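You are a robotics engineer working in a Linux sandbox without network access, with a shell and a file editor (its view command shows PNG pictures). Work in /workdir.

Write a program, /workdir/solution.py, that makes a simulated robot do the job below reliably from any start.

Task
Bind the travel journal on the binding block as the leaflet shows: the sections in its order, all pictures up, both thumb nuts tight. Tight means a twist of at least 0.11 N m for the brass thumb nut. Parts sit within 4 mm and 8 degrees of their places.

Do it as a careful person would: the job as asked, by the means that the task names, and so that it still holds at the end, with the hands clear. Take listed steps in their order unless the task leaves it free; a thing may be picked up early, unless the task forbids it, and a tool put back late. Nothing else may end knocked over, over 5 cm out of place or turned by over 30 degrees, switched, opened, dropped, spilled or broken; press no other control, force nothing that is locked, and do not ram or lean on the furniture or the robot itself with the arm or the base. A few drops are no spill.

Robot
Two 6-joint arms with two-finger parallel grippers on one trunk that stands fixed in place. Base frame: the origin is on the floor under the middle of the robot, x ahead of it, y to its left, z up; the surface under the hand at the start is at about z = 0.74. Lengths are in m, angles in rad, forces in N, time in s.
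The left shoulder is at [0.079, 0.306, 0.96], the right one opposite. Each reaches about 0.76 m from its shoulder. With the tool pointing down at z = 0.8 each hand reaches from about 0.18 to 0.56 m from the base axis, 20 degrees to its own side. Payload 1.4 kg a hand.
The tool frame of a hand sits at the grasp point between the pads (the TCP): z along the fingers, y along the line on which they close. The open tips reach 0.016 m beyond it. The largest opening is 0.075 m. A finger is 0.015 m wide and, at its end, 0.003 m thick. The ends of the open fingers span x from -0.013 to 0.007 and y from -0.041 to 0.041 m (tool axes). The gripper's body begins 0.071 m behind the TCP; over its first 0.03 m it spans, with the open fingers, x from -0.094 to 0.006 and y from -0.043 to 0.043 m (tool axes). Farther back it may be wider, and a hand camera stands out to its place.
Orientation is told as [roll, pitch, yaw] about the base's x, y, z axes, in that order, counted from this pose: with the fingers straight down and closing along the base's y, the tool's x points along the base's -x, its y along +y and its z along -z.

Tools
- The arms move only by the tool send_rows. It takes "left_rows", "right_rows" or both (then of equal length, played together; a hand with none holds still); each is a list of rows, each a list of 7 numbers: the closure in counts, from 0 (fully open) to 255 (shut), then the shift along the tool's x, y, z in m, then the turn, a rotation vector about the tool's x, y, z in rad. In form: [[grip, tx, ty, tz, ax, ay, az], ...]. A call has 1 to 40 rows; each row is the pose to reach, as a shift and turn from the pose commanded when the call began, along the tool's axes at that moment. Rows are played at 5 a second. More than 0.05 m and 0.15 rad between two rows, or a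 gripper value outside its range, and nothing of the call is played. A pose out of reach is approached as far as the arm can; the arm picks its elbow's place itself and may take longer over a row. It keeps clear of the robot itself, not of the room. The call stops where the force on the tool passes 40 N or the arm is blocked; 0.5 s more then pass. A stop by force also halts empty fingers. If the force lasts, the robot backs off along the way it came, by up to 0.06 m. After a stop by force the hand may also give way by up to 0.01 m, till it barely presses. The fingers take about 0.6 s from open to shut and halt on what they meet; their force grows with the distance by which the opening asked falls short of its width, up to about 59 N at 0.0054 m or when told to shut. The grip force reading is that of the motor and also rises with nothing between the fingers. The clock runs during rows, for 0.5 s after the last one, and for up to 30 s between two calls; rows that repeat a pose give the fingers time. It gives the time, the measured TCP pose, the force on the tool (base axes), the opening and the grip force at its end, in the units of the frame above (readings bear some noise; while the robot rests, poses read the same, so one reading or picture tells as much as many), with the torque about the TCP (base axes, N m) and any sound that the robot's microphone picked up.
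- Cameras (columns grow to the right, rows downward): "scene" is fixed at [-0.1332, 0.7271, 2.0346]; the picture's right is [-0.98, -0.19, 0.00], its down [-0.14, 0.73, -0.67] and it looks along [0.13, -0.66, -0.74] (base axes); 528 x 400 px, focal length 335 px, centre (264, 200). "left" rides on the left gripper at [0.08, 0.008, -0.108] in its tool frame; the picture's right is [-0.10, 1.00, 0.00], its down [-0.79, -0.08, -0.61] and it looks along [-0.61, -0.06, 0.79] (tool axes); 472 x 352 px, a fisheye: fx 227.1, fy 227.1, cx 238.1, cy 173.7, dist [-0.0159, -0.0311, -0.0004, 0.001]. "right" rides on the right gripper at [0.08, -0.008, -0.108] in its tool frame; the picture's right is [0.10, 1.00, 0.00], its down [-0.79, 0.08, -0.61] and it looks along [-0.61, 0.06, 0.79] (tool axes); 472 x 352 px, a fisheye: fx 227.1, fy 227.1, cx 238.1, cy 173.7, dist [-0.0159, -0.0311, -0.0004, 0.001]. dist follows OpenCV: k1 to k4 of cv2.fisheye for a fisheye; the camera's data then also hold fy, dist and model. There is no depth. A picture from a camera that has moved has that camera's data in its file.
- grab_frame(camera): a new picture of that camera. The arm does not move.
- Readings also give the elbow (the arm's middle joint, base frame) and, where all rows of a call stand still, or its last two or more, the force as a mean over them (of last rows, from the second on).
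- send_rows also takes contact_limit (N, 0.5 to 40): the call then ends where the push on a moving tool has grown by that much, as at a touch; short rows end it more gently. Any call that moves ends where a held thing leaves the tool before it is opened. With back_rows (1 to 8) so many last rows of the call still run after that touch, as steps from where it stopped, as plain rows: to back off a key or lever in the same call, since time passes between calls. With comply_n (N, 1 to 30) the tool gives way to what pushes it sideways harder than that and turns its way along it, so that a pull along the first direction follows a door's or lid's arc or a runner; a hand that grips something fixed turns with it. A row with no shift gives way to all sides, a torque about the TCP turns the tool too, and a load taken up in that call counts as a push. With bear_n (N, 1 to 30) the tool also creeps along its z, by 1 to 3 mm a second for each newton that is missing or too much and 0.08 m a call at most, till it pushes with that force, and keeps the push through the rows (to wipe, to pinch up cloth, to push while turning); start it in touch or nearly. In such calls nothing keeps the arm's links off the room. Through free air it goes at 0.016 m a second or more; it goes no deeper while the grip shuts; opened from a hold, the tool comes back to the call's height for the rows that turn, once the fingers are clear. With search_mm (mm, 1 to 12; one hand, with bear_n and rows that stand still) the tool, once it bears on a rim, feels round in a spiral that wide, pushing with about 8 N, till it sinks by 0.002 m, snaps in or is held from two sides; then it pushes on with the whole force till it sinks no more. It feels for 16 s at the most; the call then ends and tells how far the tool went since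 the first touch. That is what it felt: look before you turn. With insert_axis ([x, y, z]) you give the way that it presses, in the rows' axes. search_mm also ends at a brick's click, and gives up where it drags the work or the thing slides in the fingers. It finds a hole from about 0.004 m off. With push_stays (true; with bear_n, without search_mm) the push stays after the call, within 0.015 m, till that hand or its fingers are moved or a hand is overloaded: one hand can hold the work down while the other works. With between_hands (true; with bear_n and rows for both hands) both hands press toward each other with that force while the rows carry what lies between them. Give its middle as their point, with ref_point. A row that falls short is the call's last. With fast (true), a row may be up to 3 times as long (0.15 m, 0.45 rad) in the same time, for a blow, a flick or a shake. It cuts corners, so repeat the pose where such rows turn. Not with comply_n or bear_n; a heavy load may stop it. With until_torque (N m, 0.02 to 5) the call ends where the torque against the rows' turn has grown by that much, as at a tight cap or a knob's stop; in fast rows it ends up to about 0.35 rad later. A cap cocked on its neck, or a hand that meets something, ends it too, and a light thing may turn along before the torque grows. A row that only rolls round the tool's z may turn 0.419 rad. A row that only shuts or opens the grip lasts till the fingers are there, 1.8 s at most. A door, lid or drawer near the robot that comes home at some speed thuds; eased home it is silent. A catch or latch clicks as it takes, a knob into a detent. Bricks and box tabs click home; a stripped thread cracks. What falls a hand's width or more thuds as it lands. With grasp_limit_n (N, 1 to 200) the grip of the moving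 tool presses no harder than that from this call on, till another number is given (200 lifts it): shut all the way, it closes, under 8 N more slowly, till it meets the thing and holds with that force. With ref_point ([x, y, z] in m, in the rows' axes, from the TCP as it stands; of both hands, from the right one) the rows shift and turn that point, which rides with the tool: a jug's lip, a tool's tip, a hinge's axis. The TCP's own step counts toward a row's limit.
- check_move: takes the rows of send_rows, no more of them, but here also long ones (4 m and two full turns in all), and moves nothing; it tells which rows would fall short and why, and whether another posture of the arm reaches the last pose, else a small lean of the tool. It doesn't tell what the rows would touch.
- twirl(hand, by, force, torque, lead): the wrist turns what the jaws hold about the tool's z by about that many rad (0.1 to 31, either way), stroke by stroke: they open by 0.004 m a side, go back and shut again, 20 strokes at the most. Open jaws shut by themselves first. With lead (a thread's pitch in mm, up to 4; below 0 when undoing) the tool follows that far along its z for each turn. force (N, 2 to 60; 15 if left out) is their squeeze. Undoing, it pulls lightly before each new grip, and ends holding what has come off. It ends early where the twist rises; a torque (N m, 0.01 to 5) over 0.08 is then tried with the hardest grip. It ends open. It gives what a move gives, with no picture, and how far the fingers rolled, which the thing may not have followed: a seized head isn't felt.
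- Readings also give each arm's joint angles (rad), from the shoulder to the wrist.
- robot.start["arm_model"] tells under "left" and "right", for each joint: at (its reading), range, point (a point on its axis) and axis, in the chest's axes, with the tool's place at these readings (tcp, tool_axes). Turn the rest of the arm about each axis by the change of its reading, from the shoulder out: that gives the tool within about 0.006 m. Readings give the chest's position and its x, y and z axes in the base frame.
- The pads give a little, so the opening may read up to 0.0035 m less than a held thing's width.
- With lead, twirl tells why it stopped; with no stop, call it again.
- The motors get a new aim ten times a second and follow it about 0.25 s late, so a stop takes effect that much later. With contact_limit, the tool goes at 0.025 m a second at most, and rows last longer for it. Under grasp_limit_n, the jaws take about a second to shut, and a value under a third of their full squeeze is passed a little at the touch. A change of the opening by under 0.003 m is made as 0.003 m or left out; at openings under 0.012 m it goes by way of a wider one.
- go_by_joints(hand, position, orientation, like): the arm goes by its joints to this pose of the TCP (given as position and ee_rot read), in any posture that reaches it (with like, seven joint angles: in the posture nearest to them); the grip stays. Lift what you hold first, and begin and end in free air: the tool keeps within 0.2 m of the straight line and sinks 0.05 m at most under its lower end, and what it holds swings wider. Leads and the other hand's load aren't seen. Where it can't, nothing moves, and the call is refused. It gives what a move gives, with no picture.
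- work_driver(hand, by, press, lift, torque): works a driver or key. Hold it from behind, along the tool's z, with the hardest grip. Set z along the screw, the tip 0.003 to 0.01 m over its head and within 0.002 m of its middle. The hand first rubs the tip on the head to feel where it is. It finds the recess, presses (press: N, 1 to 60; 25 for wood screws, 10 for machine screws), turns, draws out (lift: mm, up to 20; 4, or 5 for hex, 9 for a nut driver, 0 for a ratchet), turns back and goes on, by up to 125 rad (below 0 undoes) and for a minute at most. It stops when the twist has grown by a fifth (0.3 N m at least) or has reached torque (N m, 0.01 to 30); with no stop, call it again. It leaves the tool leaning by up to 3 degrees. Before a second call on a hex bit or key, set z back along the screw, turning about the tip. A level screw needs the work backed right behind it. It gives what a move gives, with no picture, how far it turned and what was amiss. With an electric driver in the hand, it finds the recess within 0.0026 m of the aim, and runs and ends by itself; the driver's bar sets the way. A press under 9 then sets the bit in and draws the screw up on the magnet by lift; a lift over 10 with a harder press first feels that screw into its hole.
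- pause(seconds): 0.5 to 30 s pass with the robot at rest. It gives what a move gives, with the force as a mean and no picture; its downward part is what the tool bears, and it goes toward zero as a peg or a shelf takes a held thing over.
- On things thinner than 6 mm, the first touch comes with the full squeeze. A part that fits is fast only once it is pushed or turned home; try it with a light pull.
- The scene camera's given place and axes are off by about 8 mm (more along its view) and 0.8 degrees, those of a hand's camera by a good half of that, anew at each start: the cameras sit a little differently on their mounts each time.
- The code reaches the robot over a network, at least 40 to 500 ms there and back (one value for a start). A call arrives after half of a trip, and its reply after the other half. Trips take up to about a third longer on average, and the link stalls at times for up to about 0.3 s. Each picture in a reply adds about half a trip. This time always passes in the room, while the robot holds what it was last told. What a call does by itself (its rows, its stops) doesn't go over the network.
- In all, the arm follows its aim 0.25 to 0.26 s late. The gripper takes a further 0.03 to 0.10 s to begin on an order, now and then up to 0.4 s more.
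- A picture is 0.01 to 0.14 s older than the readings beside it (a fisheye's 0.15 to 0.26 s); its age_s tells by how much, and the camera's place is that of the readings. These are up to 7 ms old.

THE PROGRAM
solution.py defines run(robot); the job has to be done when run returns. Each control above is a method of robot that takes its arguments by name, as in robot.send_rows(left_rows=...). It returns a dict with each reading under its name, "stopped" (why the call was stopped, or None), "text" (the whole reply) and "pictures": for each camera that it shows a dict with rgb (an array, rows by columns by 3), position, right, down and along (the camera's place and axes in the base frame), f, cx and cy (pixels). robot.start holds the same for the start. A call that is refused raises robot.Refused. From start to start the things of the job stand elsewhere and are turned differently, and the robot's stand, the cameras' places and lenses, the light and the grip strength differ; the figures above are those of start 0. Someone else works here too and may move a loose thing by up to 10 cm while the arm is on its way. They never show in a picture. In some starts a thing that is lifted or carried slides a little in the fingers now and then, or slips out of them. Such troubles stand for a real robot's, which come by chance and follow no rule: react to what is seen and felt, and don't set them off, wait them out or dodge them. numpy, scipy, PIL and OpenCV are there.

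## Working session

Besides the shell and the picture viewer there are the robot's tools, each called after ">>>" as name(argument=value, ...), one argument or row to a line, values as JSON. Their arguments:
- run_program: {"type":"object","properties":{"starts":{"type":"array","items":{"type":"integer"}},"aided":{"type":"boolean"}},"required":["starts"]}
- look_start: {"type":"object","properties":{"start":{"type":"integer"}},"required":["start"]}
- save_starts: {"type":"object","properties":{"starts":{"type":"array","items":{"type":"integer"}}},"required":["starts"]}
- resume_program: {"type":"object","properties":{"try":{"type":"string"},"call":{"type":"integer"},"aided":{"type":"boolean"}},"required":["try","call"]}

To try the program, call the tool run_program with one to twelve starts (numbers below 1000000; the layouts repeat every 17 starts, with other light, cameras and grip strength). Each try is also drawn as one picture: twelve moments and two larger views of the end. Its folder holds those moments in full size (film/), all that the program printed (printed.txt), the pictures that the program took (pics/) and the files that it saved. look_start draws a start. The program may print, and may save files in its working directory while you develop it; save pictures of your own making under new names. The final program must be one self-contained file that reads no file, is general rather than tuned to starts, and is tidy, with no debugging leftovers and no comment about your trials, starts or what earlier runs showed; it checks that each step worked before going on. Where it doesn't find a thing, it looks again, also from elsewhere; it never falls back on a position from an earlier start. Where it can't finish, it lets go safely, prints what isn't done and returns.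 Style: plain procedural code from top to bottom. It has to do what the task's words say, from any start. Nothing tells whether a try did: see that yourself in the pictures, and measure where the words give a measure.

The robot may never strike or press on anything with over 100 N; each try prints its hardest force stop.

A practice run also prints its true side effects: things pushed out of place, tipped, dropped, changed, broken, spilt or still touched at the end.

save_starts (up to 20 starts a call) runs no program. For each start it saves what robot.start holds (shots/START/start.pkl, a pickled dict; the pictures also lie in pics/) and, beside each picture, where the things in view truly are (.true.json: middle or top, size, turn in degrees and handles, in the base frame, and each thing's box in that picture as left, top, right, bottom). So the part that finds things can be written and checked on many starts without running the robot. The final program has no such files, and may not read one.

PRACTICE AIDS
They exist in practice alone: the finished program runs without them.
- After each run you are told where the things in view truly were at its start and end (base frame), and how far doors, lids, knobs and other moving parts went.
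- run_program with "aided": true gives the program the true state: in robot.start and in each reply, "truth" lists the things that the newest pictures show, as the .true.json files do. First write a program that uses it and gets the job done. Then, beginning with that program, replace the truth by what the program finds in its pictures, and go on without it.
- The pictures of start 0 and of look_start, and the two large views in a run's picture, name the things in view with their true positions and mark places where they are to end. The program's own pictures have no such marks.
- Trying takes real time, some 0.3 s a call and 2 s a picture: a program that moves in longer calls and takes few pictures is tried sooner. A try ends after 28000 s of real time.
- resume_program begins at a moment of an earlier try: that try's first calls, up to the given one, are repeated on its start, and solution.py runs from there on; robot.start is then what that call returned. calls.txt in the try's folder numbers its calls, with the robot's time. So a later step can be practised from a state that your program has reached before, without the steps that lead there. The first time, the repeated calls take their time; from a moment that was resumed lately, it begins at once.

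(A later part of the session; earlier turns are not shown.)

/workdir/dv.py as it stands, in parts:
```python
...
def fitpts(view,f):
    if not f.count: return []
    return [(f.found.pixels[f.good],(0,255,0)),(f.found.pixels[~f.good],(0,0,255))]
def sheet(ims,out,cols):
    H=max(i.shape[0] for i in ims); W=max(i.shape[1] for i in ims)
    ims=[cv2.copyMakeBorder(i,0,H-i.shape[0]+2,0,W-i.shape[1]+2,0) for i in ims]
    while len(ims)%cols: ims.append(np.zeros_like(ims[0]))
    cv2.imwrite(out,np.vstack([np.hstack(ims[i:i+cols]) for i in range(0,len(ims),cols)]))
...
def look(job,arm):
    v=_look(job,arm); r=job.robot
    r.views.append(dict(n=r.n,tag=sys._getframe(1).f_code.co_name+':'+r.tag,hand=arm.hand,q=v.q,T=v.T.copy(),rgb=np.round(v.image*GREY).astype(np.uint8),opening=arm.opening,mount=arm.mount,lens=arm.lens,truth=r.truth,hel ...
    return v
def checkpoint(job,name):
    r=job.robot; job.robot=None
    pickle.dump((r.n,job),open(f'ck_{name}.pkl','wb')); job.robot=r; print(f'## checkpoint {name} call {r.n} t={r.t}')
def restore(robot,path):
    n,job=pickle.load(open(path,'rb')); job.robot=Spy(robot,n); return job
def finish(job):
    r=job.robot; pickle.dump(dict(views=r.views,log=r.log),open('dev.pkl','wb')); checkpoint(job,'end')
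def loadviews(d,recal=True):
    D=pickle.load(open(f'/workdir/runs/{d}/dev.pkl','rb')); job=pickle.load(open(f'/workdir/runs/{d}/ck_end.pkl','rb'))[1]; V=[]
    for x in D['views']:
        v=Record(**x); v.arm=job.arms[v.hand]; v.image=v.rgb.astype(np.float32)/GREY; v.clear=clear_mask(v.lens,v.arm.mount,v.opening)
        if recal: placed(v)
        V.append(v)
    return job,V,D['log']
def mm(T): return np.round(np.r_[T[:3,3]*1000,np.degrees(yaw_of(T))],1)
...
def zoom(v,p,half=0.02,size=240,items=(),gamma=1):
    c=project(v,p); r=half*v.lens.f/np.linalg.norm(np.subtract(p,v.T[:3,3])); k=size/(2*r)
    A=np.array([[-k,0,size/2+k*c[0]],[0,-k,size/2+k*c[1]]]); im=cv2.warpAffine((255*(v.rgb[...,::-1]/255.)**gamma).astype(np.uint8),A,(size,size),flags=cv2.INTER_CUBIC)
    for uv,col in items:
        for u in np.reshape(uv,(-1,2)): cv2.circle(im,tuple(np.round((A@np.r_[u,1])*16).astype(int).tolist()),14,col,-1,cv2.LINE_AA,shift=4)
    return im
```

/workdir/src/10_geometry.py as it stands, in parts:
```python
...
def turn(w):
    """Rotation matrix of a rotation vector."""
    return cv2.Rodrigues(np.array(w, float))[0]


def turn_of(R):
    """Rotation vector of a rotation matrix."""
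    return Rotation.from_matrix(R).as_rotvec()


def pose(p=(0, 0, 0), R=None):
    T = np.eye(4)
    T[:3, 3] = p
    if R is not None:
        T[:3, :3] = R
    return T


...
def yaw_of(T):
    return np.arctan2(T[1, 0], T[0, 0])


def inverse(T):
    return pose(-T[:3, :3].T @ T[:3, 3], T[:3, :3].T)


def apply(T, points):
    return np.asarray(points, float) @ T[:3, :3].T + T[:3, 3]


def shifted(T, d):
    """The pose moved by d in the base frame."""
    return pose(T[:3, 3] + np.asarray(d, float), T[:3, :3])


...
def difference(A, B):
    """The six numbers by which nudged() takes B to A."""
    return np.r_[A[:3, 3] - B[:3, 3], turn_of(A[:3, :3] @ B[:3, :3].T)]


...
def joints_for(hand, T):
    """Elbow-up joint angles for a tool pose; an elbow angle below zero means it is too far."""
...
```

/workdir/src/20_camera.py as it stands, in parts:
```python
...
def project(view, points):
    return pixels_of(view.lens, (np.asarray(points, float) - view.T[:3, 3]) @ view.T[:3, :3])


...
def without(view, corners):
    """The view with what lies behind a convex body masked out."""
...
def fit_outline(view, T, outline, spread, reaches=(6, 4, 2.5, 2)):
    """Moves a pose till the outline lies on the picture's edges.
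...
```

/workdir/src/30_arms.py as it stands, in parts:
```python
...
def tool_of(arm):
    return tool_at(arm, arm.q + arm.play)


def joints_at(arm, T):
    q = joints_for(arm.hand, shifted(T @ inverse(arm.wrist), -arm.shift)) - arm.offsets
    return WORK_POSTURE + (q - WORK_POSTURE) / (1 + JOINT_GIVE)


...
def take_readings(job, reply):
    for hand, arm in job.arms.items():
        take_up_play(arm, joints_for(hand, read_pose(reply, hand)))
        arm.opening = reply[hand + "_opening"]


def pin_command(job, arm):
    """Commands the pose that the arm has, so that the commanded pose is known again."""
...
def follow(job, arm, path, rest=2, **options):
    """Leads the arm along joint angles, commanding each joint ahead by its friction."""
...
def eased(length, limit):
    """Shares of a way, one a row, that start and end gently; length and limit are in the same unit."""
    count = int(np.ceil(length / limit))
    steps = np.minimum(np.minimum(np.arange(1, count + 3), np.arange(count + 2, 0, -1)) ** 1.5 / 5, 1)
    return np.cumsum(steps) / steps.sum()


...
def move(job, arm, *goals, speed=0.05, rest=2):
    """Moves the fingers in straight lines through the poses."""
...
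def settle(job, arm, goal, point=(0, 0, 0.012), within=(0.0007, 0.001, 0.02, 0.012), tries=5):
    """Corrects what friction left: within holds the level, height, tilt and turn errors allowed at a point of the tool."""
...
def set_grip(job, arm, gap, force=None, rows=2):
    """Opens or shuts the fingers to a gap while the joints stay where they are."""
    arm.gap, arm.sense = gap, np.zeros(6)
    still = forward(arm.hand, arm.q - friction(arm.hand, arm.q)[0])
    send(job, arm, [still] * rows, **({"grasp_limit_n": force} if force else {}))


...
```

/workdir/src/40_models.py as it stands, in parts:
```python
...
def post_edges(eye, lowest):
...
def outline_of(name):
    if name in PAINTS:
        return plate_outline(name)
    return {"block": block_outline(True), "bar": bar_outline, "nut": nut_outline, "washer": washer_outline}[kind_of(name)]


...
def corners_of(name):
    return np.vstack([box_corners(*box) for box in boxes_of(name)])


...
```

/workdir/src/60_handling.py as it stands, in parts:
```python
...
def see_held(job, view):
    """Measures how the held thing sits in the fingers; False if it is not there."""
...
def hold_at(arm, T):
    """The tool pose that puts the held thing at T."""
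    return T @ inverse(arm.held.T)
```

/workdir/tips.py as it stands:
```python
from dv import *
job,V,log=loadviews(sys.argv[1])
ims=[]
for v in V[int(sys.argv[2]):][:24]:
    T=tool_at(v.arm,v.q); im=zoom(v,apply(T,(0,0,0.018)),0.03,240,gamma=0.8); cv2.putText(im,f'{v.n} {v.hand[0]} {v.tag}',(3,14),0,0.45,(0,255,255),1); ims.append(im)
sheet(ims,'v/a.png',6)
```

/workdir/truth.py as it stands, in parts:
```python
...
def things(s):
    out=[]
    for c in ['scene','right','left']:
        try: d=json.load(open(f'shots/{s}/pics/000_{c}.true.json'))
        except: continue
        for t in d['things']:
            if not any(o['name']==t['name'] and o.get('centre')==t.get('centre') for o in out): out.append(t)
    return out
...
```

>>> resume_program(
  try="014_start6",
  call=343,
  aided=true,
)

```text
start 6: the program ran to its end; ended at 781 s after 17 calls; force stops 0; side effects: tj nut1 is still touched; picture: runs/015_start6/film.png
truly, at the start (base frame, m): binding block middle [0.408, 0.07, 0.755], turned -91.0 degrees; brass post bar middle [0.561, -0.361, 0.77], turned 125.0 degrees; black back cover middle [0.257, 0.059, 0.756], turned -86.0 degrees; purple journal section middle [0.386, -0.15, 0.756], turned -89.0 degrees; yellow journal section middle [0.278, 0.28, 0.756], turned -90.0 degrees; teal journal section middle [0.542, 0.281, 0.756], turned -90.0 degrees; red journal section middle [0.474, -0.148, 0.756], turned -89.0 degrees; green journal section middle [0.366, 0.28, 0.756], turned -90.0 degrees; pink journal section middle [0.562, -0.146, 0.756], turned -89.0 degrees; blue journal section middle [0.454, 0.281, 0.756], turned -90.0 degrees; orange journal section middle [0.298, -0.151, 0.756], turned -89.0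 degrees; brown front cover middle [0.566, 0.052, 0.756], turned -73.0 degrees; leather washer middle [0.385, -0.288, 0.758], turned 90.0 degrees; leather washer middle [0.435, -0.288, 0.758], turned 90.0 degrees; brass thumb nut middle [0.26, -0.354, 0.746], turned 176.0 degrees; brass thumb nut middle [0.323, -0.002, 0.746], turned 9.0 degrees
truly, at the end (base frame, m): binding block middle [0.408, 0.07, 0.755], turned -91.0 degrees; brass post bar middle [0.41, 0.144, 0.796], turned -91.0 degrees; black back cover middle [0.409, 0.07, 0.772], turned -91.0 degrees; purple journal section middle [0.404, 0.071, 0.775], turned -94.0 degrees; yellow journal section middle [0.405, 0.071, 0.779], turned -94.0 degrees; teal journal section middle [0.408, 0.07, 0.783], turned -91.0 degrees; red journal section middle [0.408, 0.071, 0.787], turned -91.0 degrees; green journal section middle [0.408, 0.071, 0.791], turned -91.0 degrees; pink journal section middle [0.409, 0.071, 0.795], turned -90.0 degrees; blue journal section middle [0.409, 0.071, 0.799], turned -91.0 degrees; orange journal section middle [0.408, 0.071, 0.803], turned -91.0 degrees; brown front cover middle [0.409, 0.071, 0.807], turned -91.0 degrees; leather washer middle [0.428, 0.144, 0.811], turned -149.0 degrees; leather washer middle [0.392, 0.145, 0.811], turned -163.0 degrees; brass thumb nut middle [0.26, -0.354, 0.746], turned 176.0 degrees; brass thumb nut middle [0.391, 0.147, 0.832], turned -66.0 degrees
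   seen 1 nut [0.11 0.14 0.65 0.   0.   0.54]
   arrive [ 1.03 -1.65  1.9  -8.9  -4.68  0.45]
   settled [ 0.2  -0.85  0.33 -5.77 -0.97 -0.1 ] 0.9462467906657058
   gripped [ 0.61 -1.3   1.15 -7.67 -2.63 -0.54] 0.0152
   held 1 nut 1.0 0.61 [ 0.97  0.09 -1.74  2.05  1.1  -0.01] opening 0.0152
1 nut left 0.03797055523985026 True 765.6
## checkpoint nut call 352 t=765.6
   held 1 nut 1.0 0.61 [ 0.34  0.01 -0.3   0.36  6.27 -0.  ] opening 0.0152
   posts 0.82 0.69 0.86 [-0.27  0.58 -0.05] [410.  147.2 768.  -90.8]
settled [ 0.15  0.19  0.69 -0.17  0.3   0.87]
down [-0.92  0.85  1.99 -2.18 -2.94  0.87]
   held 1 nut 1.0 0.61 [-0.21  0.18  0.22  1.57 -0.96  0.04] opening 0.0152
   truth [('brass pos', [0.41, 0.144, 0.796], -91.0, 0), ('brass thu', [0.391, 0.147, 0.832], -66.0, 0)]
## checkpoint end call 360 t=780.6
```

```bash
cd /workdir; python3 tips.py 015_start6 0
```

```text
(no output)
```

View /workdir/v/a.png

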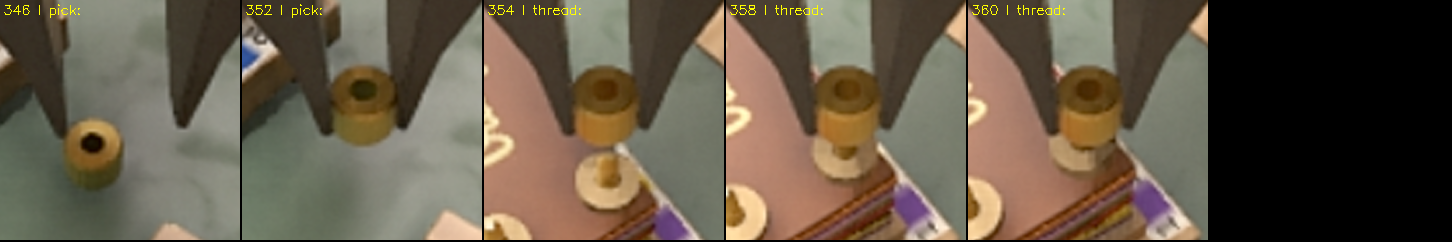

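```bash
cd /workdir; cat > t1.py <<'E'
from dv import *
job,V,log=loadviews('015_start6',False)
ims=[]
for i in (2,4):
    v=V[i]; v.arm.held=None; F=v.things.get('front'); T=v.T@inverse(v.mount)
    w=without(v,apply(T@v.held[1],corners_of('1 nut')))
    for sp in ([.004,.004,.00001,.0001,.0001,.03],[.004,.004,.002,.006,.006,.03]):
        f=fit_outline(w,F,outline_of('front'),sp,(8,5,3,2,2))
        g=f.T@pose((-0.073,0,-0.043))
        p=fit_outline(w,g,lambda eye:post_edges(eye,0.046),[.0005,.0005,.0003,.003,.003,.01],(3,2,2))
        print(i,round(f.support,2),round(f.seen,2),mm(F),mm(g),turn_of(f.T[:3,:3]@inverse(F)[:3,:3])*1e3,'posts',round(p.support,2),difference(p.T,g)[:3]*1e3)
        pts=apply(f.T,np.vstack([e.points for e in outline_of('front')(apply(inverse(F),v.T[:3,3]))]))
        if i==2: ims.append(zoom(v,apply(g,(0.05,0,0.045)),0.085,720,fitpts(v,f)+fitpts(v,p)+[(project(v,pts),(255,255,0))],0.8))
sheet(ims,'v/a.png',2)
E
python3 t1.py
```

```text
2 0.81 0.69 [410.1  71.2 809.7 -91.4] [410.4 145.3 766.7 -90.8] [ 0.    0.   10.54] posts 0.86 [-0.5   1.08 -0.1 ]
2 0.83 0.69 [410.1  71.2 809.7 -91.4] [410.2 146.7 768.1 -90.8] [ 4.06  4.01 10.76] posts 0.86 [-0.23  0.58 -0.05]
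4 0.91 0.62 [410.1  71.2 809.7 -91.4] [410.6 146.8 766.7 -90.8] [ 0.01  0.   10.46] posts 0.88 [-0.45  0.14  0.01]
4 0.91 0.61 [410.1  71.2 809.7 -91.4] [410.4 144.7 765.5 -90.8] [ 2.84  2.12 10.6 ] posts 0.88 [-0.9  -0.45  0.14]
```

View /workdir/v/a.png

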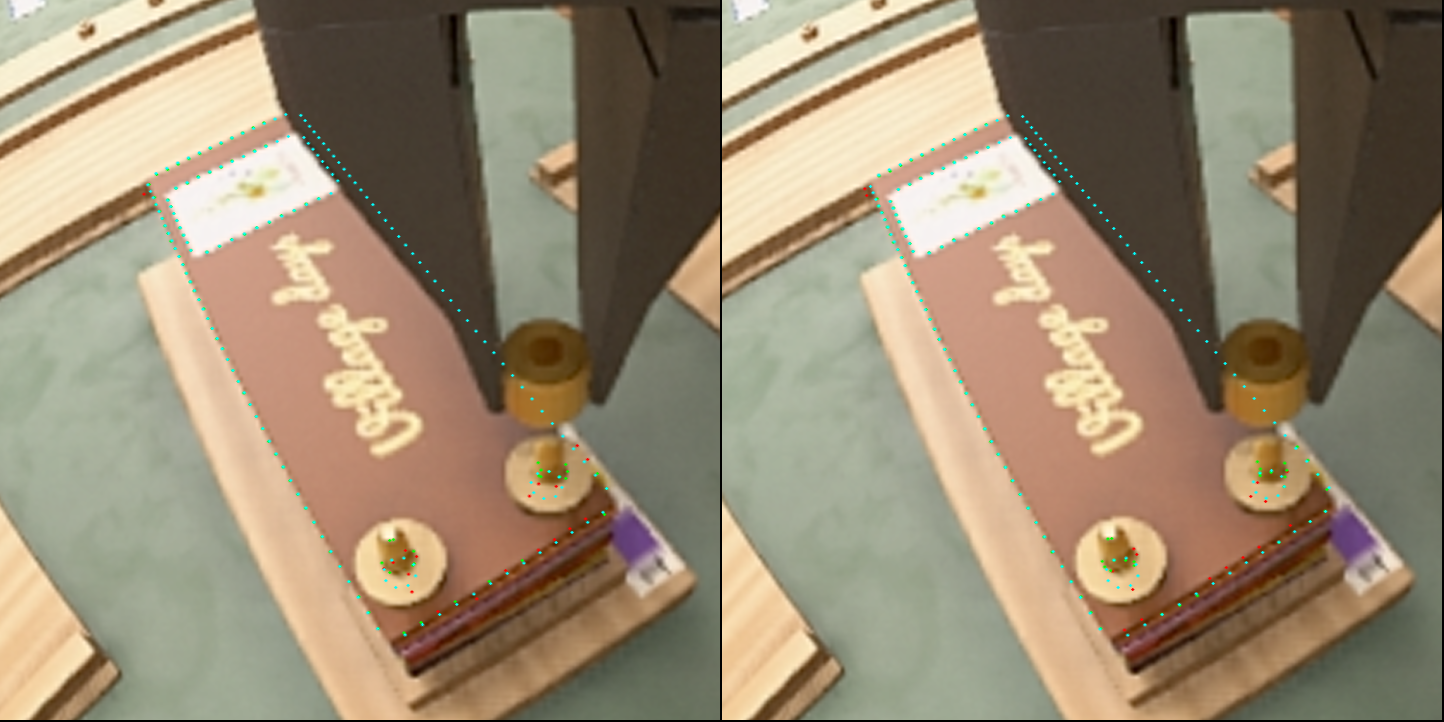

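```bash
cd /workdir; cat > solution.py <<'E'
import sys; sys.path.insert(0,'/workdir')
from dv import *
def tr(job,key):
    print('   truth',[(t['name'][:9],t['centre'],t.get('yaw'),t.get('tilt')) for t in job.robot.truth if any(k in t['name'] for k in key.split())])
def run(robot):
    job=restore(robot,'/workdir/runs/015_start6/ck_end.pkl'); arm=L=job.arms['left']
    try:
        N=tool_of(arm)@arm.held.T
        move(job,arm,shifted(tool_of(arm),UP*0.005),speed=0.02)
        goal=pose((0.392,0.1445,0.826),N[:3,:3]); half=0.0065
        T=hold_at(arm,shifted(goal,UP*(half+0.002))); move(job,arm,T,speed=0.02); settle(job,arm,T,arm.held.T[:3,3],(0.0005,0.0015,0.04,0.1),4); print('settled',difference(tool_of(arm),T)*1e3); look(job,arm); tr(job,'nut bar')
        T=hold_at(arm,shifted(goal,UP*(half-0.007))); move(job,arm,T,speed=0.012); e=difference(tool_of(arm),T); print('down',e*1e3,job.robot.last['left_contact_force']); see_held(job,look(job,arm)); tr(job,'nut bar')
        checkpoint(job,'on')
        for k in range(3):
            r=job.robot.twirl(hand='left',by=3.0,force=15,lead=1.0); take_readings(job,r); print(r['text'][:420]); pin_command(job,arm); look(job,arm); tr(job,'nut bar block'); print(mm(tool_of(arm)),arm.q,arm.opening)
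    except Exception: traceback.print_exc()
    finish(job)
E
```

```text
(no output)
```

>>> resume_program(
  try="015_start6",
  call=360,
  aided=true,
)

```text
start 6: the program ran to its end; ended at 848 s after 18 calls; force stops 0; side effects: none; picture: runs/016_start6/film.png
truly, at the start (base frame, m): binding block middle [0.408, 0.07, 0.755], turned -91.0 degrees; brass post bar middle [0.561, -0.361, 0.77], turned 125.0 degrees; black back cover middle [0.257, 0.059, 0.756], turned -86.0 degrees; purple journal section middle [0.386, -0.15, 0.756], turned -89.0 degrees; yellow journal section middle [0.278, 0.28, 0.756], turned -90.0 degrees; teal journal section middle [0.542, 0.281, 0.756], turned -90.0 degrees; red journal section middle [0.474, -0.148, 0.756], turned -89.0 degrees; green journal section middle [0.366, 0.28, 0.756], turned -90.0 degrees; pink journal section middle [0.562, -0.146, 0.756], turned -89.0 degrees; blue journal section middle [0.454, 0.281, 0.756], turned -90.0 degrees; orange journal section middle [0.298, -0.151, 0.756], turned -89.0 degrees; brown front cover middle [0.566, 0.052, 0.756], turned -73.0 degrees; leather washer middle [0.385, -0.288, 0.758], turned 90.0 degrees; leather washer middle [0.435, -0.288, 0.758], turned 90.0 degrees; brass thumb nut middle [0.26, -0.354, 0.746], turned 176.0 degrees; brass thumb nut middle [0.323, -0.002, 0.746], turned 9.0 degrees
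truly, at the end (base frame, m): binding block middle [0.408, 0.07, 0.755], turned -91.0 degrees; brass post bar middle [0.41, 0.143, 0.796], turned -92.0 degrees; black back cover middle [0.409, 0.07, 0.772], turned -91.0 degrees; purple journal section middle [0.404, 0.07, 0.775], turned -94.0 degrees; yellow journal section middle [0.405, 0.07, 0.779], turned -94.0 degrees; teal journal section middle [0.408, 0.07, 0.783], turned -91.0 degrees; red journal section middle [0.408, 0.071, 0.787], turned -91.0 degrees; green journal section middle [0.408, 0.07, 0.791], turned -91.0 degrees; pink journal section middle [0.409, 0.07, 0.795], turned -91.0 degrees; blue journal section middle [0.409, 0.07, 0.799], turned -91.0 degrees; orange journal section middle [0.408, 0.07, 0.803], turned -91.0 degrees; brown front cover middle [0.409, 0.07, 0.807], turned -90.0 degrees; leather washer middle [0.427, 0.142, 0.811], turned -149.0 degrees; leather washer middle [0.392, 0.143, 0.811], turned -160.0 degrees; brass thumb nut middle [0.26, -0.354, 0.746], turned 176.0 degrees; brass thumb nut middle [0.392, 0.144, 0.825], turned -13.0 degrees
truly, parts that move: white card box left front ear turns from 90 (shut) to 0 (open) degrees: -0 at the start, -0 to -0 on the way, -0 at the end
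 ('brass thu', [0.39, 0.144, 0.832], -66.0, 0)]
down [-0.83  0.38  1.41  1.94  0.47  1.28] [0.6, 1.2, 2.2]
   held 1 nut 1.0 0.61 [ 0.36 -0.03 -0.52  1.5   0.25 -0.02] opening 0.0152
   truth [('brass pos', [0.409, 0.144, 0.796], -92.0, 0), ('brass thu', [0.391, 0.144, 0.826], -66.0, 0)]
## checkpoint on call 369 t=792.7
time: 814.5
left_position: [0.3872, 0.1419, 0.8417]
left_ee_rot: [0.012, -0.035, -1.838]
left_contact_force: [1.1, 0.3, -0.3]
left_mean force: [0.76, -0.84, 0.66]
left_ft_torque: [-0.01, -0.01, 0.03]
left_opening: 0.0254
left_gripper_force: 0.0
left_joint angles: [0.553, 0.482, 0.0, 1.784, 0.855, 1.541, -1.285]
left_elbow: [0.181, 0.225, 1.1939]
right_position: [0.2316, -0.4608, 0.9314]
right_ee_rot: [0.003, -0.035, 
   truth [('binding b', [0.408, 0.07, 0.755], -91.0, 0), ('brass pos', [0.409, 0.143, 0.796], -92.0, 0), ('brass thu', [0.391, 0.144, 0.826], 126.0, 0)]
[390.3 143.3 843.1  72.3] [-0.55  0.48  1.78  0.86  1.6   1.28] 0.0254
   [call 373 twirl stopped: the grip shut on nothing]
time: 843.5
left_position: [0.3879, 0.1405, 0.8472]
left_ee_rot: [-0.005, -0.044, -1.082]
left_contact_force: [0.1, 0.5, 1.0]
left_mean force: [-0.25, 0.17, 0.54]
left_ft_torque: [0.04, -0.01, 0.04]
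left_opening: 0.0
left_gripper_force: 32.1
left_joint angles: [0.506, 0.557, 0.0, 1.641, 0.911, 1.543, -0.576]
left_elbow: [0.1989, 0.2231, 1.1839]
right_position: [0.2311, -0.4607, 0.9317]
right_ee_rot: [0.004, -0.035, -
   truth [('binding b', [0.408, 0.07, 0.755], -91.0, 0), ('brass pos', [0.41, 0.143, 0.796], -92.0, 0), ('brass thu', [0.26, -0.354, 0.746], 176.0, 0), ('brass thu', [0.392, 0.144, 0.825], -13.0, 0)]
[389.8 142.2 849.  115.6] [-0.51  0.56  1.64  0.91  1.6   0.57] 0.0
   [call 376 twirl stopped: the jaws are shut, and hold nothing]
time: 847.1
left_position: [0.3877, 0.1402, 0.8475]
left_ee_rot: [-0.005, -0.042, -1.082]
left_contact_force: [-0.3, 0.0, -0.4]
left_mean force: [-0.99, 0.4, -0.21]
left_ft_torque: [0.01, -0.01, 0.02]
left_opening: 0.0
left_gripper_force: 31.6
left_joint angles: [0.506, 0.557, 0.0, 1.641, 0.913, 1.543, -0.576]
left_elbow: [0.1989, 0.2231, 1.1839]
right_position: [0.2311, -0.4607, 0.9317]
right_ee_rot: [0.002, -0.035,
   truth [('binding b', [0.408, 0.07, 0.755], -91.0, 0), ('brass pos', [0.41, 0.143, 0.796], -92.0, 0), ('brass thu', [0.26, -0.354, 0.746], 176.0, 0), ('brass thu', [0.392, 0.144, 0.825], -13.0, 0)]
[389.9 142.1 849.1 115.6] [-0.51  0.56  1.64  0.91  1.6   0.57] 0.0
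## checkpoint end call 378 t=848.0
```

```bash
cd /workdir; python3 tips.py 016_start6 0
```

```text
(no output)
```

View /workdir/v/a.png

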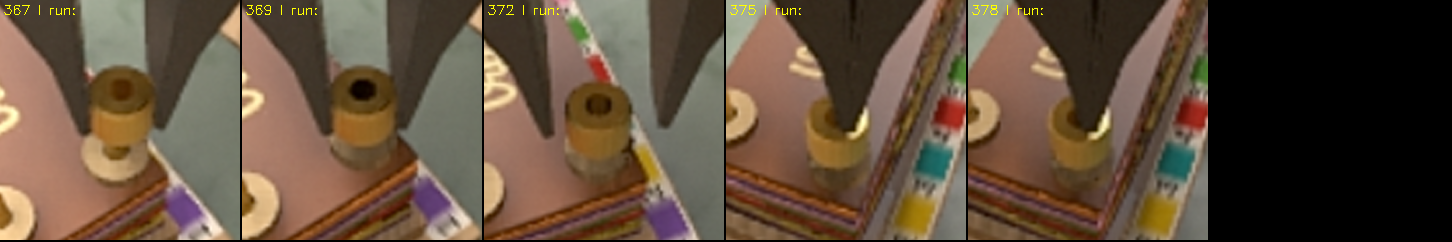

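```bash
cd /workdir; python3 - <<'E'
from dv import *
job,V,log=loadviews('016_start6',False)
for n,f,k,r in log:
    if f=='twirl': print(n,[ (a,b) for a,b in r.items() if not a.startswith('right') and a!='text' and 'chest' not in a and 'left_' not in a], r['text'][-330:].replace('\n',' | '))
E
cat > solution.py <<'E'
import sys; sys.path.insert(0,'/workdir')
from dv import *
def tr(job,key):
    return [(t['name'][:9],t['centre'],t.get('yaw')) for t in job.robot.truth if any(k in t['name'] for k in key.split()) and t['centre'][1]>0]
def spun(T,c,a): return pose(c)@pose(R=turn((0,0,a)))@pose(-np.array(c))@T
def run(robot):
    job=restore(robot,'/workdir/runs/016_start6/ck_on.pkl'); arm=L=job.arms['left']; r=job.robot
    try:
        G=arm.held.T.copy(); N=tool_of(arm)@G; c=N[:3,3].copy(); arm.held=None; print('G',G[:3,3]*1e3,mm(N),arm.q)
        base=pose(c,turn((0,0,yaw_of(tool_of(arm))-np.pi))@TOOL_DOWN)@pose(-G[:3,3])
        def at(a): return shifted(spun(base,base[:3,3]+base[:3,:3]@G[:3,3],a),c-(base[:3,3]+base[:3,:3]@G[:3,3]))
        a0=0.0; a1=arm.q[5]-1.9; hi=arm.q[5]+0.6
        def arc(a,b,rate): return [joints_at(arm,at(a+s*(b-a))) for s in eased(abs(b-a),rate)]
        A=yaw_of(tool_of(arm)); print('q at',[(a,joints_at(arm,at(a))) for a in (-1.2,0,1.2,2)])
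        lo,hi=-0.6,1.9
        follow(job,arm,arc(0,lo,0.1))
        for k in range(15):
            set_grip(job,arm,0.026,rows=3); follow(job,arm,arc(lo,hi,0.14))
            v=look(job,arm); f=fit_outline(v,pose(c),nut_outline,[.003,.003,.0003,.003,.003,1],(6,4,2.5,2)); d=f.T[:3,3]-c
            c[:2]=f.T[:2,3]; c[2]-=0.0004
            settle(job,arm,at(hi),G[:3,3],(0.001,0.001,0.03,0.1),2); e0=difference(tool_of(arm),at(hi))[:3]
            set_grip(job,arm,0,15,6); op=arm.opening; out=[]
            path=arc(hi,lo,0.14)
            for part in (path[:10],path[10:]):
                follow(job,arm,part,rest=1); out+=[np.round((tool_of(arm)@G)[:3,3]*1e3-c*1e3,1),round((joints_for('left',arm.command)-arm.q)[5]*1e3),r.last['left_ft_torque'][2]]
            print(k,round(r.t),round(f.support,2),d*1e3,e0*1e3,op,out,tr(job,'nut bar block'),r.last.get('sound'))
            checkpoint(job,f's{k}')
    except Exception: traceback.print_exc()
    finish(job)
E
```

```text
370 [('stopped', None), ('time', 814.5), ('fingers rolled', 3.002), ('strokes', 3)] 0.1] | right_ft_torque: [0.01, 0.01, 0.02] | right_opening: 0.0281 | right_gripper_force: 0.0 | right_joint angles: [-0.724, 0.01, 0.0, 2.004, 1.094, 1.56, -0.188] | right_elbow: [0.0771, -0.315, 1.2241] | chest position: [-0.0001, 0.0001, 0.96] | chest axes: [[1.0, 0.0, 0.0], [0.0, 1.0, 0.0], [0.0, 0.0, 1.0]] | fingers rolled: 3.002 | strokes: 3
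373 [('stopped', 'the grip shut on nothing'), ('time', 843.5), ('fingers rolled', 2.443), ('strokes', 2)] .01] | right_opening: 0.0281 | right_gripper_force: 0.0 | right_joint angles: [-0.726, 0.009, 0.0, 2.004, 1.094, 1.562, -0.188] | right_elbow: [0.0771, -0.315, 1.2241] | chest position: [-0.0001, 0.0001, 0.96] | chest axes: [[1.0, 0.0, 0.0], [0.0, 1.0, 0.0], [0.0, 0.0, 1.0]] | fingers rolled: 2.443 | strokes: 2 | stopped: the grip shut on nothing
376 [('stopped', 'the jaws are shut, and hold nothing'), ('time', 847.1), ('fingers rolled', 0.0), ('strokes', 0)] t_opening: 0.0281 | right_gripper_force: 0.1 | right_joint angles: [-0.726, 0.009, 0.0, 2.004, 1.094, 1.562, -0.188] | right_elbow: [0.0771, -0.315, 1.2241] | chest position: [-0.0001, 0.0001, 0.96] | chest axes: [[1.0, 0.0, 0.0], [0.0, 1.0, 0.0], [0.0, 0.0, 1.0]] | fingers rolled: 0.0 | strokes: 0 | stopped: the jaws are shut, and hold nothing
```

>>> resume_program(
  try="016_start6",
  call=369,
  aided=true,
)

```text
start 6: the program ran to its end; ended at 1062 s after 109 calls; force stops 0; side effects: tj nut1 is still touched; picture: runs/017_start6/film.png
truly, at the start (base frame, m): binding block middle [0.408, 0.07, 0.755], turned -91.0 degrees; brass post bar middle [0.561, -0.361, 0.77], turned 125.0 degrees; black back cover middle [0.257, 0.059, 0.756], turned -86.0 degrees; purple journal section middle [0.386, -0.15, 0.756], turned -89.0 degrees; yellow journal section middle [0.278, 0.28, 0.756], turned -90.0 degrees; teal journal section middle [0.542, 0.281, 0.756], turned -90.0 degrees; red journal section middle [0.474, -0.148, 0.756], turned -89.0 degrees; green journal section middle [0.366, 0.28, 0.756], turned -90.0 degrees; pink journal section middle [0.562, -0.146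, 0.756], turned -89.0 degrees; blue journal section middle [0.454, 0.281, 0.756], turned -90.0 degrees; orange journal section middle [0.298, -0.151, 0.756], turned -89.0 degrees; brown front cover middle [0.566, 0.052, 0.756], turned -73.0 degrees; leather washer middle [0.385, -0.288, 0.758], turned 90.0 degrees; leather washer middle [0.435, -0.288, 0.758], turned 90.0 degrees; brass thumb nut middle [0.26, -0.354, 0.746], turned 176.0 degrees; brass thumb nut middle [0.323, -0.002, 0.746], turned 9.0 degrees
truly, at the end (base frame, m): binding block middle [0.408, 0.07, 0.755], turned -91.0 degrees; brass post bar middle [0.409, 0.143, 0.796], turned -93.0 degrees; black back cover middle [0.409, 0.07, 0.772], turned -91.0 degrees; purple journal section middle [0.403, 0.071, 0.775], turned -94.0 degrees; yellow journal section middle [0.404, 0.071, 0.779], turned -94.0 degrees; teal journal section middle [0.408, 0.07, 0.783], turned -92.0 degrees; red journal section middle [0.407, 0.071, 0.787], turned -92.0 degrees; green journal section middle [0.407, 0.07, 0.791], turned -91.0 degrees; pink journal section middle [0.408, 0.07, 0.795], turned -91.0 degrees; blue journal section middle [0.407, 0.07, 0.799], turned -91.0 degrees; orange journal section middle [0.407, 0.07, 0.803], turned -92.0 degrees; brown front cover middle [0.407, 0.07, 0.807], turned -91.0 degrees; leather washer middle [0.427, 0.143, 0.811], turned -151.0 degrees; leather washer middle [0.392, 0.144, 0.811], turned -160.0 degrees; brass thumb nut middle [0.26, -0.354, 0.746], turned 176.0 degrees; brass thumb nut middle [0.391, 0.144, 0.82], turned -26.0 degrees
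18 t=917.3
7 936 0.82 [-0.08 -0.13  0.01] [0.48 0.14 0.82] 0.0152 [array([-0.6, -0.3,  1.2]), 20, 0.0, array([-1.1,  1. ,  0.3]), 13, 0.05] [('binding b', [0.408, 0.07, 0.755], -91.0), ('brass pos', [0.409, 0.143, 0.796], -92.0), ('brass thu', [0.391, 0.144, 0.823], -130.0)] None
## checkpoint s7 call 426 t=935.9
8 953 0.76 [ 0.19 -0.01  0.  ] [-0.13 -0.46 -0.34] 0.0148 [array([-1.1,  0.1,  0.5]), 15, 0.03, array([-0.6,  1.8, -0.3]), 6, 0.04] [('binding b', [0.408, 0.07, 0.755], -91.0), ('brass pos', [0.409, 0.143, 0.796], -92.0), ('brass thu', [0.391, 0.144, 0.823], 94.0)] None
## checkpoint s8 call 433 t=953.3
9 972 0.71 [-0.    0.23  0.  ] [-1.71  0.46 -0.41] 0.0148 [array([-1.3,  1.3,  0.6]), 16, 0.0, array([-0.3,  1.6, -0.2]), 12, 0.04] [('binding b', [0.408, 0.07, 0.755], -91.0), ('brass pos', [0.409, 0.143, 0.796], -92.0), ('brass thu', [0.391, 0.144, 0.822], -45.0)] None
## checkpoint s9 call 441 t=971.8
10 990 0.76 [0.14 0.06 0.  ] [0.66 0.09 0.57] 0.0148 [array([-1. , -1.7,  1.1]), 24, 0.01, array([-2. ,  0.6,  0.5]), 11, 0.03] [('binding b', [0.408, 0.07, 0.755], -91.0), ('brass pos', [0.409, 0.143, 0.796], -93.0), ('brass thu', [0.391, 0.144, 0.822], 174.0)] None
## checkpoint s10 call 449 t=990.4
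11 1009 0.84 [-0.19 -0.08  0.  ] [-0.56  0.02  0.39] 0.0148 [array([-1.4, -0.6,  0.7]), 21, 0.03, array([-2. ,  1.1, -0.2]), 9, 0.03] [('binding b', [0.408, 0.07, 0.755], -91.0), ('brass pos', [0.409, 0.143, 0.796], -92.0), ('brass thu', [0.391, 0.144, 0.822], 34.0)] None
## checkpoint s11 call 457 t=1008.9
12 1028 0.84 [-0.06 -0.33  0.02] [0.11 0.31 0.16] 0.0148 [array([-1. ,  0.2,  0.9]), 20, 0.06, array([-1.4,  1.4,  0.2]), 8, 0.04] [('binding b', [0.408, 0.07, 0.755], -91.0), ('brass pos', [0.409, 0.143, 0.796], -92.0), ('brass thu', [0.391, 0.144, 0.821], -106.0)] None
## checkpoint s12 call 465 t=1027.6
13 1045 0.74 [ 0.01  0.09 -0.01] [-0.87 -0.06 -0.7 ] 0.0152 [array([-0.8,  0.7,  0.4]), 22, 0.02, array([-0.6,  1.5, -0.2]), 11, 0.01] [('binding b', [0.408, 0.07, 0.755], -91.0), ('brass pos', [0.409, 0.143, 0.796], -92.0), ('brass thu', [0.391, 0.144, 0.821], 114.0)] None
## checkpoint s13 call 472 t=1045.0
14 1061 0.79 [ 0.35 -0.13  0.  ] [0.52 0.6  0.98] 0.0152 [array([-1.4,  0.1,  0.9]), 21, 0.02, array([-1.1,  1.5,  0.2]), 14, 0.07] [('binding b', [0.408, 0.07, 0.755], -91.0), ('brass pos', [0.409, 0.143, 0.796], -93.0), ('brass thu', [0.391, 0.144, 0.82], -26.0)] None
## checkpoint s14 call 478 t=1061.4
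## checkpoint end call 478 t=1061.4
```

```bash
cd /workdir; grep -v '##' runs/017_start6/printed.txt | sed 's/array//g' | head -12; python3 tips.py 017_start6 0
```

```text
G [1.27 0.24 9.99] [391.5 145.2 827.6 -74.9] [-0.56  0.46  1.85  0.81  1.6   1.5 ]
q at [(-1.2, ([-0.48,  0.32,  2.05,  0.75,  1.59,  2.78])), (0, ([-0.56,  0.46,  1.84,  0.82,  1.59,  1.49])), (1.2, ([-0.48,  0.61,  1.61,  0.9 ,  1.59,  0.37])), (2, ([-0.39,  0.61,  1.6 ,  0.91,  1.59, -0.34]))]
0 815 0.63 [ 0.74 -1.7   0.01] [-0.35 -0.43  0.75] 0.0152 [([-0.8, -0.5,  1.3]), 19, 0.03, ([-1.2,  0.7,  0.4]), 9, 0.05] [('binding b', [0.408, 0.07, 0.755], -91.0), ('brass pos', [0.409, 0.143, 0.796], -92.0), ('brass thu', [0.391, 0.144, 0.826], 125.0)] None
1 832 0.76 [ 0.   -0.24  0.  ] [-0.74 -0.25  0.06] 0.0148 [([-1.4,  0.1,  0.4]), 22, 0.04, ([-0.6,  1.6, -0.2]), 12, 0.05] [('binding b', [0.408, 0.07, 0.755], -91.0), ('brass pos', [0.409, 0.143, 0.796], -92.0), ('brass thu', [0.391, 0.144, 0.825], -10.0)] None
2 850 0.78 [-0.18 -0.31 -0.01] [-0.42 -0.48 -0.24] 0.0148 [([-1.1,  0.4,  0.6]), 23, 0.03, ([-0.9,  1.3, -0.4]), 11, 0.0] [('binding b', [0.408, 0.07, 0.755], -91.0), ('brass pos', [0.409, 0.143, 0.796], -92.0), ('brass thu', [0.391, 0.144, 0.825], -150.0)] None
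3 866 0.68 [-0.08 -0.26  0.02] [0.36 0.39 0.82] 0.0148 [([-1.1,  0.3,  0.8]), 18, 0.06, ([-0.6,  1.2,  0.2]), 14, 0.05] [('binding b', [0.408, 0.07, 0.755], -91.0), ('brass pos', [0.409, 0.143, 0.796], -92.0), ('brass thu', [0.391, 0.144, 0.825], 71.0)] None
4 884 0.79 [0.26 0.34 0.01] [-0.1   0.41  0.14] 0.0148 [([-1.1,  0.3,  1.2]), 18, 0.06, ([-0.6,  1.7,  0.4]), 11, 0.02] [('binding b', [0.408, 0.07, 0.755], -91.0), ('brass pos', [0.409, 0.143, 0.796], -92.0), ('brass thu', [0.391, 0.144, 0.824], -70.0)] None
5 901 0.79 [-0.04  0.01 -0.  ] [ 0.41  0.41 -0.04] 0.0152 [([-1.1, -0.1,  0.4]), 22, 0.02, ([-0.8,  1.3, -0.2]), 20, 0.05] [('binding b', [0.408, 0.07, 0.755], -91.0), ('brass pos', [0.409, 0.143, 0.796], -92.0), ('brass thu', [0.391, 0.144, 0.824], 150.0)] None
6 917 0.42 [-0.17  0.27  0.01] [0.69 0.45 0.88] 0.0152 [([-1. ,  0.2,  0.9]), 15, 0.05, ([-0.5,  1.3,  0.2]), 8, 0.02] [('binding b', [0.408, 0.07, 0.755], -91.0), ('brass pos', [0.409, 0.143, 0.796], -92.0), ('brass thu', [0.391, 0.144, 0.823], 9.0)] None
7 936 0.82 [-0.08 -0.13  0.01] [0.48 0.14 0.82] 0.0152 [([-0.6, -0.3,  1.2]), 20, 0.0, ([-1.1,  1. ,  0.3]), 13, 0.05] [('binding b', [0.408, 0.07, 0.755], -91.0), ('brass pos', [0.409, 0.143, 0.796], -92.0), ('brass thu', [0.391, 0.144, 0.823], -130.0)] None
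8 953 0.76 [ 0.19 -0.01  0.  ] [-0.13 -0.46 -0.34] 0.0148 [([-1.1,  0.1,  0.5]), 15, 0.03, ([-0.6,  1.8, -0.3]), 6, 0.04] [('binding b', [0.408, 0.07, 0.755], -91.0), ('brass pos', [0.409, 0.143, 0.796], -92.0), ('brass thu', [0.391, 0.144, 0.823], 94.0)] None
9 972 0.71 [-0.    0.23  0.  ] [-1.71  0.46 -0.41] 0.0148 [([-1.3,  1.3,  0.6]), 16, 0.0, ([-0.3,  1.6, -0.2]), 12, 0.04] [('binding b', [0.408, 0.07, 0.755], -91.0), ('brass pos', [0.409, 0.143, 0.796], -92.0), ('brass thu', [0.391, 0.144, 0.822], -45.0)] None
```

View /workdir/v/a.png

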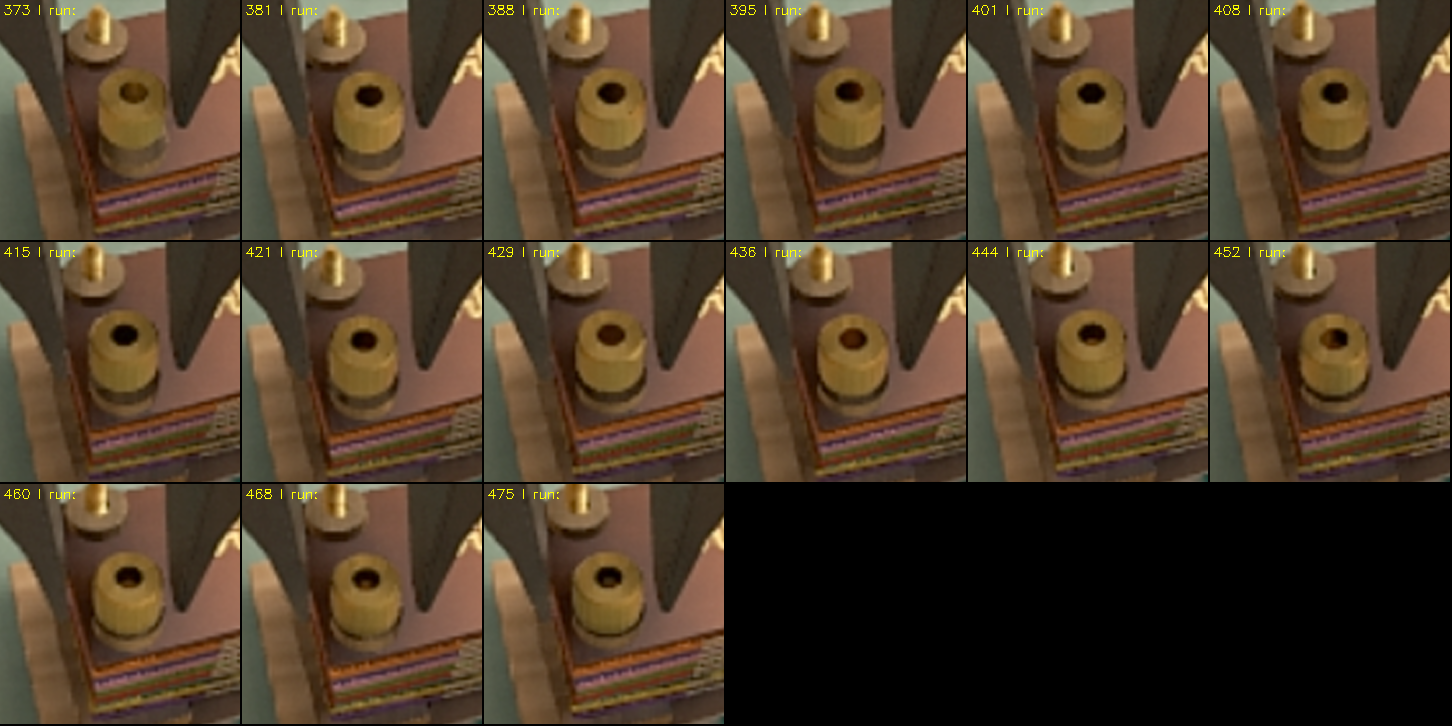

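```bash
cd /workdir
cat > solution.py <<'E'
import sys; sys.path.insert(0,'/workdir')
from dv import *
def tr(job,key):
    return [(t['centre'],t.get('yaw')) for t in job.robot.truth if any(k in t['name'] for k in key.split()) and t['centre'][1]>0]
def run(robot):
    job=restore(robot,'/workdir/runs/017_start6/ck_s14.pkl'); arm=L=job.arms['left']; r=job.robot
    try:
        G=np.array([0.00127,0,0.010]); c=apply(tool_of(arm),G); Y=yaw_of(tool_of(arm))-np.pi+0.6; c[2]=0.8215
        def at(a): return pose(c,turn((0,0,Y+a))@TOOL_DOWN)@pose(-G)
        def arc(a,b,rate): return [joints_at(arm,at(a+s*(b-a))) for s in eased(abs(b-a),rate)]
        a=-0.6; hi=1.9
        for force in (15,15,25,40,59):
            set_grip(job,arm,0.026,rows=3); follow(job,arm,arc(a,hi,0.14)); a=hi
            v=look(job,arm); f=fit_outline(v,pose(c),nut_outline,[.003,.003,.0003,.003,.003,1],(6,4,2.5,2)); c[:2]=f.T[:2,3]; print(force,tr(job,'nut bar block'))
            settle(job,arm,at(hi),G,(0.001,0.001,0.03,0.1),2)
            set_grip(job,arm,0,force,6); out=[]
            for k in range(8 if force==15 else 4):
                b=a-(0.3 if force==15 else 0.12); follow(job,arm,arc(a,b,0.08),rest=2); a=b
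                out.append((round((joints_for('left',arm.command)-arm.q)[5]*1e3),r.last['left_ft_torque'][2],r.last['left_gripper_force'],r.last.get('sound'))) 
            print('   ',out); checkpoint(job,f'f{force}')
        look(job,arm); print(tr(job,'nut bar block'))
    except Exception: traceback.print_exc()
    finish(job)
E
```

```text
(no output)
```

>>> resume_program(
  try="017_start6",
  call=478,
  aided=true,
)

```text
start 6: the program ran to its end; ended at 1177 s after 56 calls; force stops 0; side effects: tj nut1 is still touched; picture: runs/018_start6/film.png
truly, at the start (base frame, m): binding block middle [0.408, 0.07, 0.755], turned -91.0 degrees; brass post bar middle [0.561, -0.361, 0.77], turned 125.0 degrees; black back cover middle [0.257, 0.059, 0.756], turned -86.0 degrees; purple journal section middle [0.386, -0.15, 0.756], turned -89.0 degrees; yellow journal section middle [0.278, 0.28, 0.756], turned -90.0 degrees; teal journal section middle [0.542, 0.281, 0.756], turned -90.0 degrees; red journal section middle [0.474, -0.148, 0.756], turned -89.0 degrees; green journal section middle [0.366, 0.28, 0.756], turned -90.0 degrees; pink journal section middle [0.562, -0.146, 0.756], turned -89.0 degrees; blue journal section middle [0.454, 0.281, 0.756], turned -90.0 degrees; orange journal section middle [0.298, -0.151, 0.756], turned -89.0 degrees; brown front cover middle [0.566, 0.052, 0.756], turned -73.0 degrees; leather washer middle [0.385, -0.288, 0.758], turned 90.0 degrees; leather washer middle [0.435, -0.288, 0.758], turned 90.0 degrees; brass thumb nut middle [0.26, -0.354, 0.746], turned 176.0 degrees; brass thumb nut middle [0.323, -0.002, 0.746], turned 9.0 degrees
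truly, at the end (base frame, m): binding block middle [0.408, 0.07, 0.755], turned -92.0 degrees; black back cover middle [0.409, 0.07, 0.772], turned -92.0 degrees; purple journal section middle [0.404, 0.07, 0.775], turned -95.0 degrees; yellow journal section middle [0.405, 0.071, 0.779], turned -94.0 degrees; teal journal section middle [0.408, 0.07, 0.783], turned -92.0 degrees; red journal section middle [0.407, 0.071, 0.787], turned -92.0 degrees; green journal section middle [0.408, 0.07, 0.791], turned -92.0 degrees; pink journal section middle [0.408, 0.07, 0.795], turned -92.0 degrees; blue journal section middle [0.407, 0.07, 0.799], turned -92.0 degrees; orange journal section middle [0.406, 0.07, 0.803], turned -93.0 degrees; brown front cover middle [0.407, 0.07, 0.807], turned -93.0 degrees; leather washer middle [0.429, 0.142, 0.811], turned -153.0 degrees; leather washer middle [0.393, 0.144, 0.811], turned -166.0 degrees; brass thumb nut middle [0.26, -0.354, 0.746], turned 176.0 degrees; brass thumb nut middle [0.393, 0.144, 0.82], turned -99.0 degrees; drying rest middle [0.41, 0.28, 0.747], turned -90.0 degrees
15 [([0.408, 0.07, 0.755], -91.0), ([0.409, 0.143, 0.796], -93.0), ([0.391, 0.144, 0.82], -26.0)]
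    [(17, 0.12, 15.3, None), (17, 0.03, 14.3, None), (19, 0.16, 13.0, None), (24, 0.09, 14.4, None), (17, 0.06, 14.3, None), (27, 0.13, 14.1, None), (18, 0.06, 14.7, None), (27, 0.16, 14.1, None)]
## checkpoint f15 call 492 t=1093.7
15 [([0.408, 0.07, 0.755], -91.0), ([0.409, 0.143, 0.796], -93.0), ([0.392, 0.144, 0.82], -65.0)]
    [(12, 0.03, 13.7, None), (21, 0.1, 15.2, None), (13, 0.01, 14.8, None), (21, 0.11, 15.1, None), (12, 0.04, 14.4, None), (23, 0.14, 13.8, None), (17, 0.09, 15.5, None), (24, 0.16, 13.8, None)]
## checkpoint f15 call 506 t=1125.4
25 [([0.408, 0.07, 0.755], -91.0), ([0.41, 0.143, 0.796], -93.0), ([0.392, 0.144, 0.82], -67.0)]
    [(22, 0.16, 21.4, None), (17, 0.08, 21.1, None), (16, 0.05, 21.4, None), (26, 0.19, 21.1, None)]
## checkpoint f25 call 514 t=1143.3
40 [([0.408, 0.07, 0.755], -91.0), ([0.41, 0.143, 0.796], -93.0), ([0.392, 0.144, 0.82], -68.0)]
    [(31, 0.21, 39.1, None), (32, 0.23, 35.5, None), (26, 0.14, 35.2, None), (15, 0.07, 33.4, None)]
## checkpoint f40 call 523 t=1159.1
59 [([0.408, 0.07, 0.755], -92.0), ([0.41, 0.143, 0.796], -93.0), ([0.392, 0.144, 0.82], -77.0)]
    [(42, 0.31, 57.5, None), (45, 0.31, 58.0, None), (49, 0.41, 57.8, None), (56, 0.5, 57.7, None)]
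## checkpoint f59 call 533 t=1176.4
[([0.408, 0.07, 0.755], -92.0), ([0.393, 0.144, 0.82], -99.0)]
## checkpoint end call 534 t=1176.4
```

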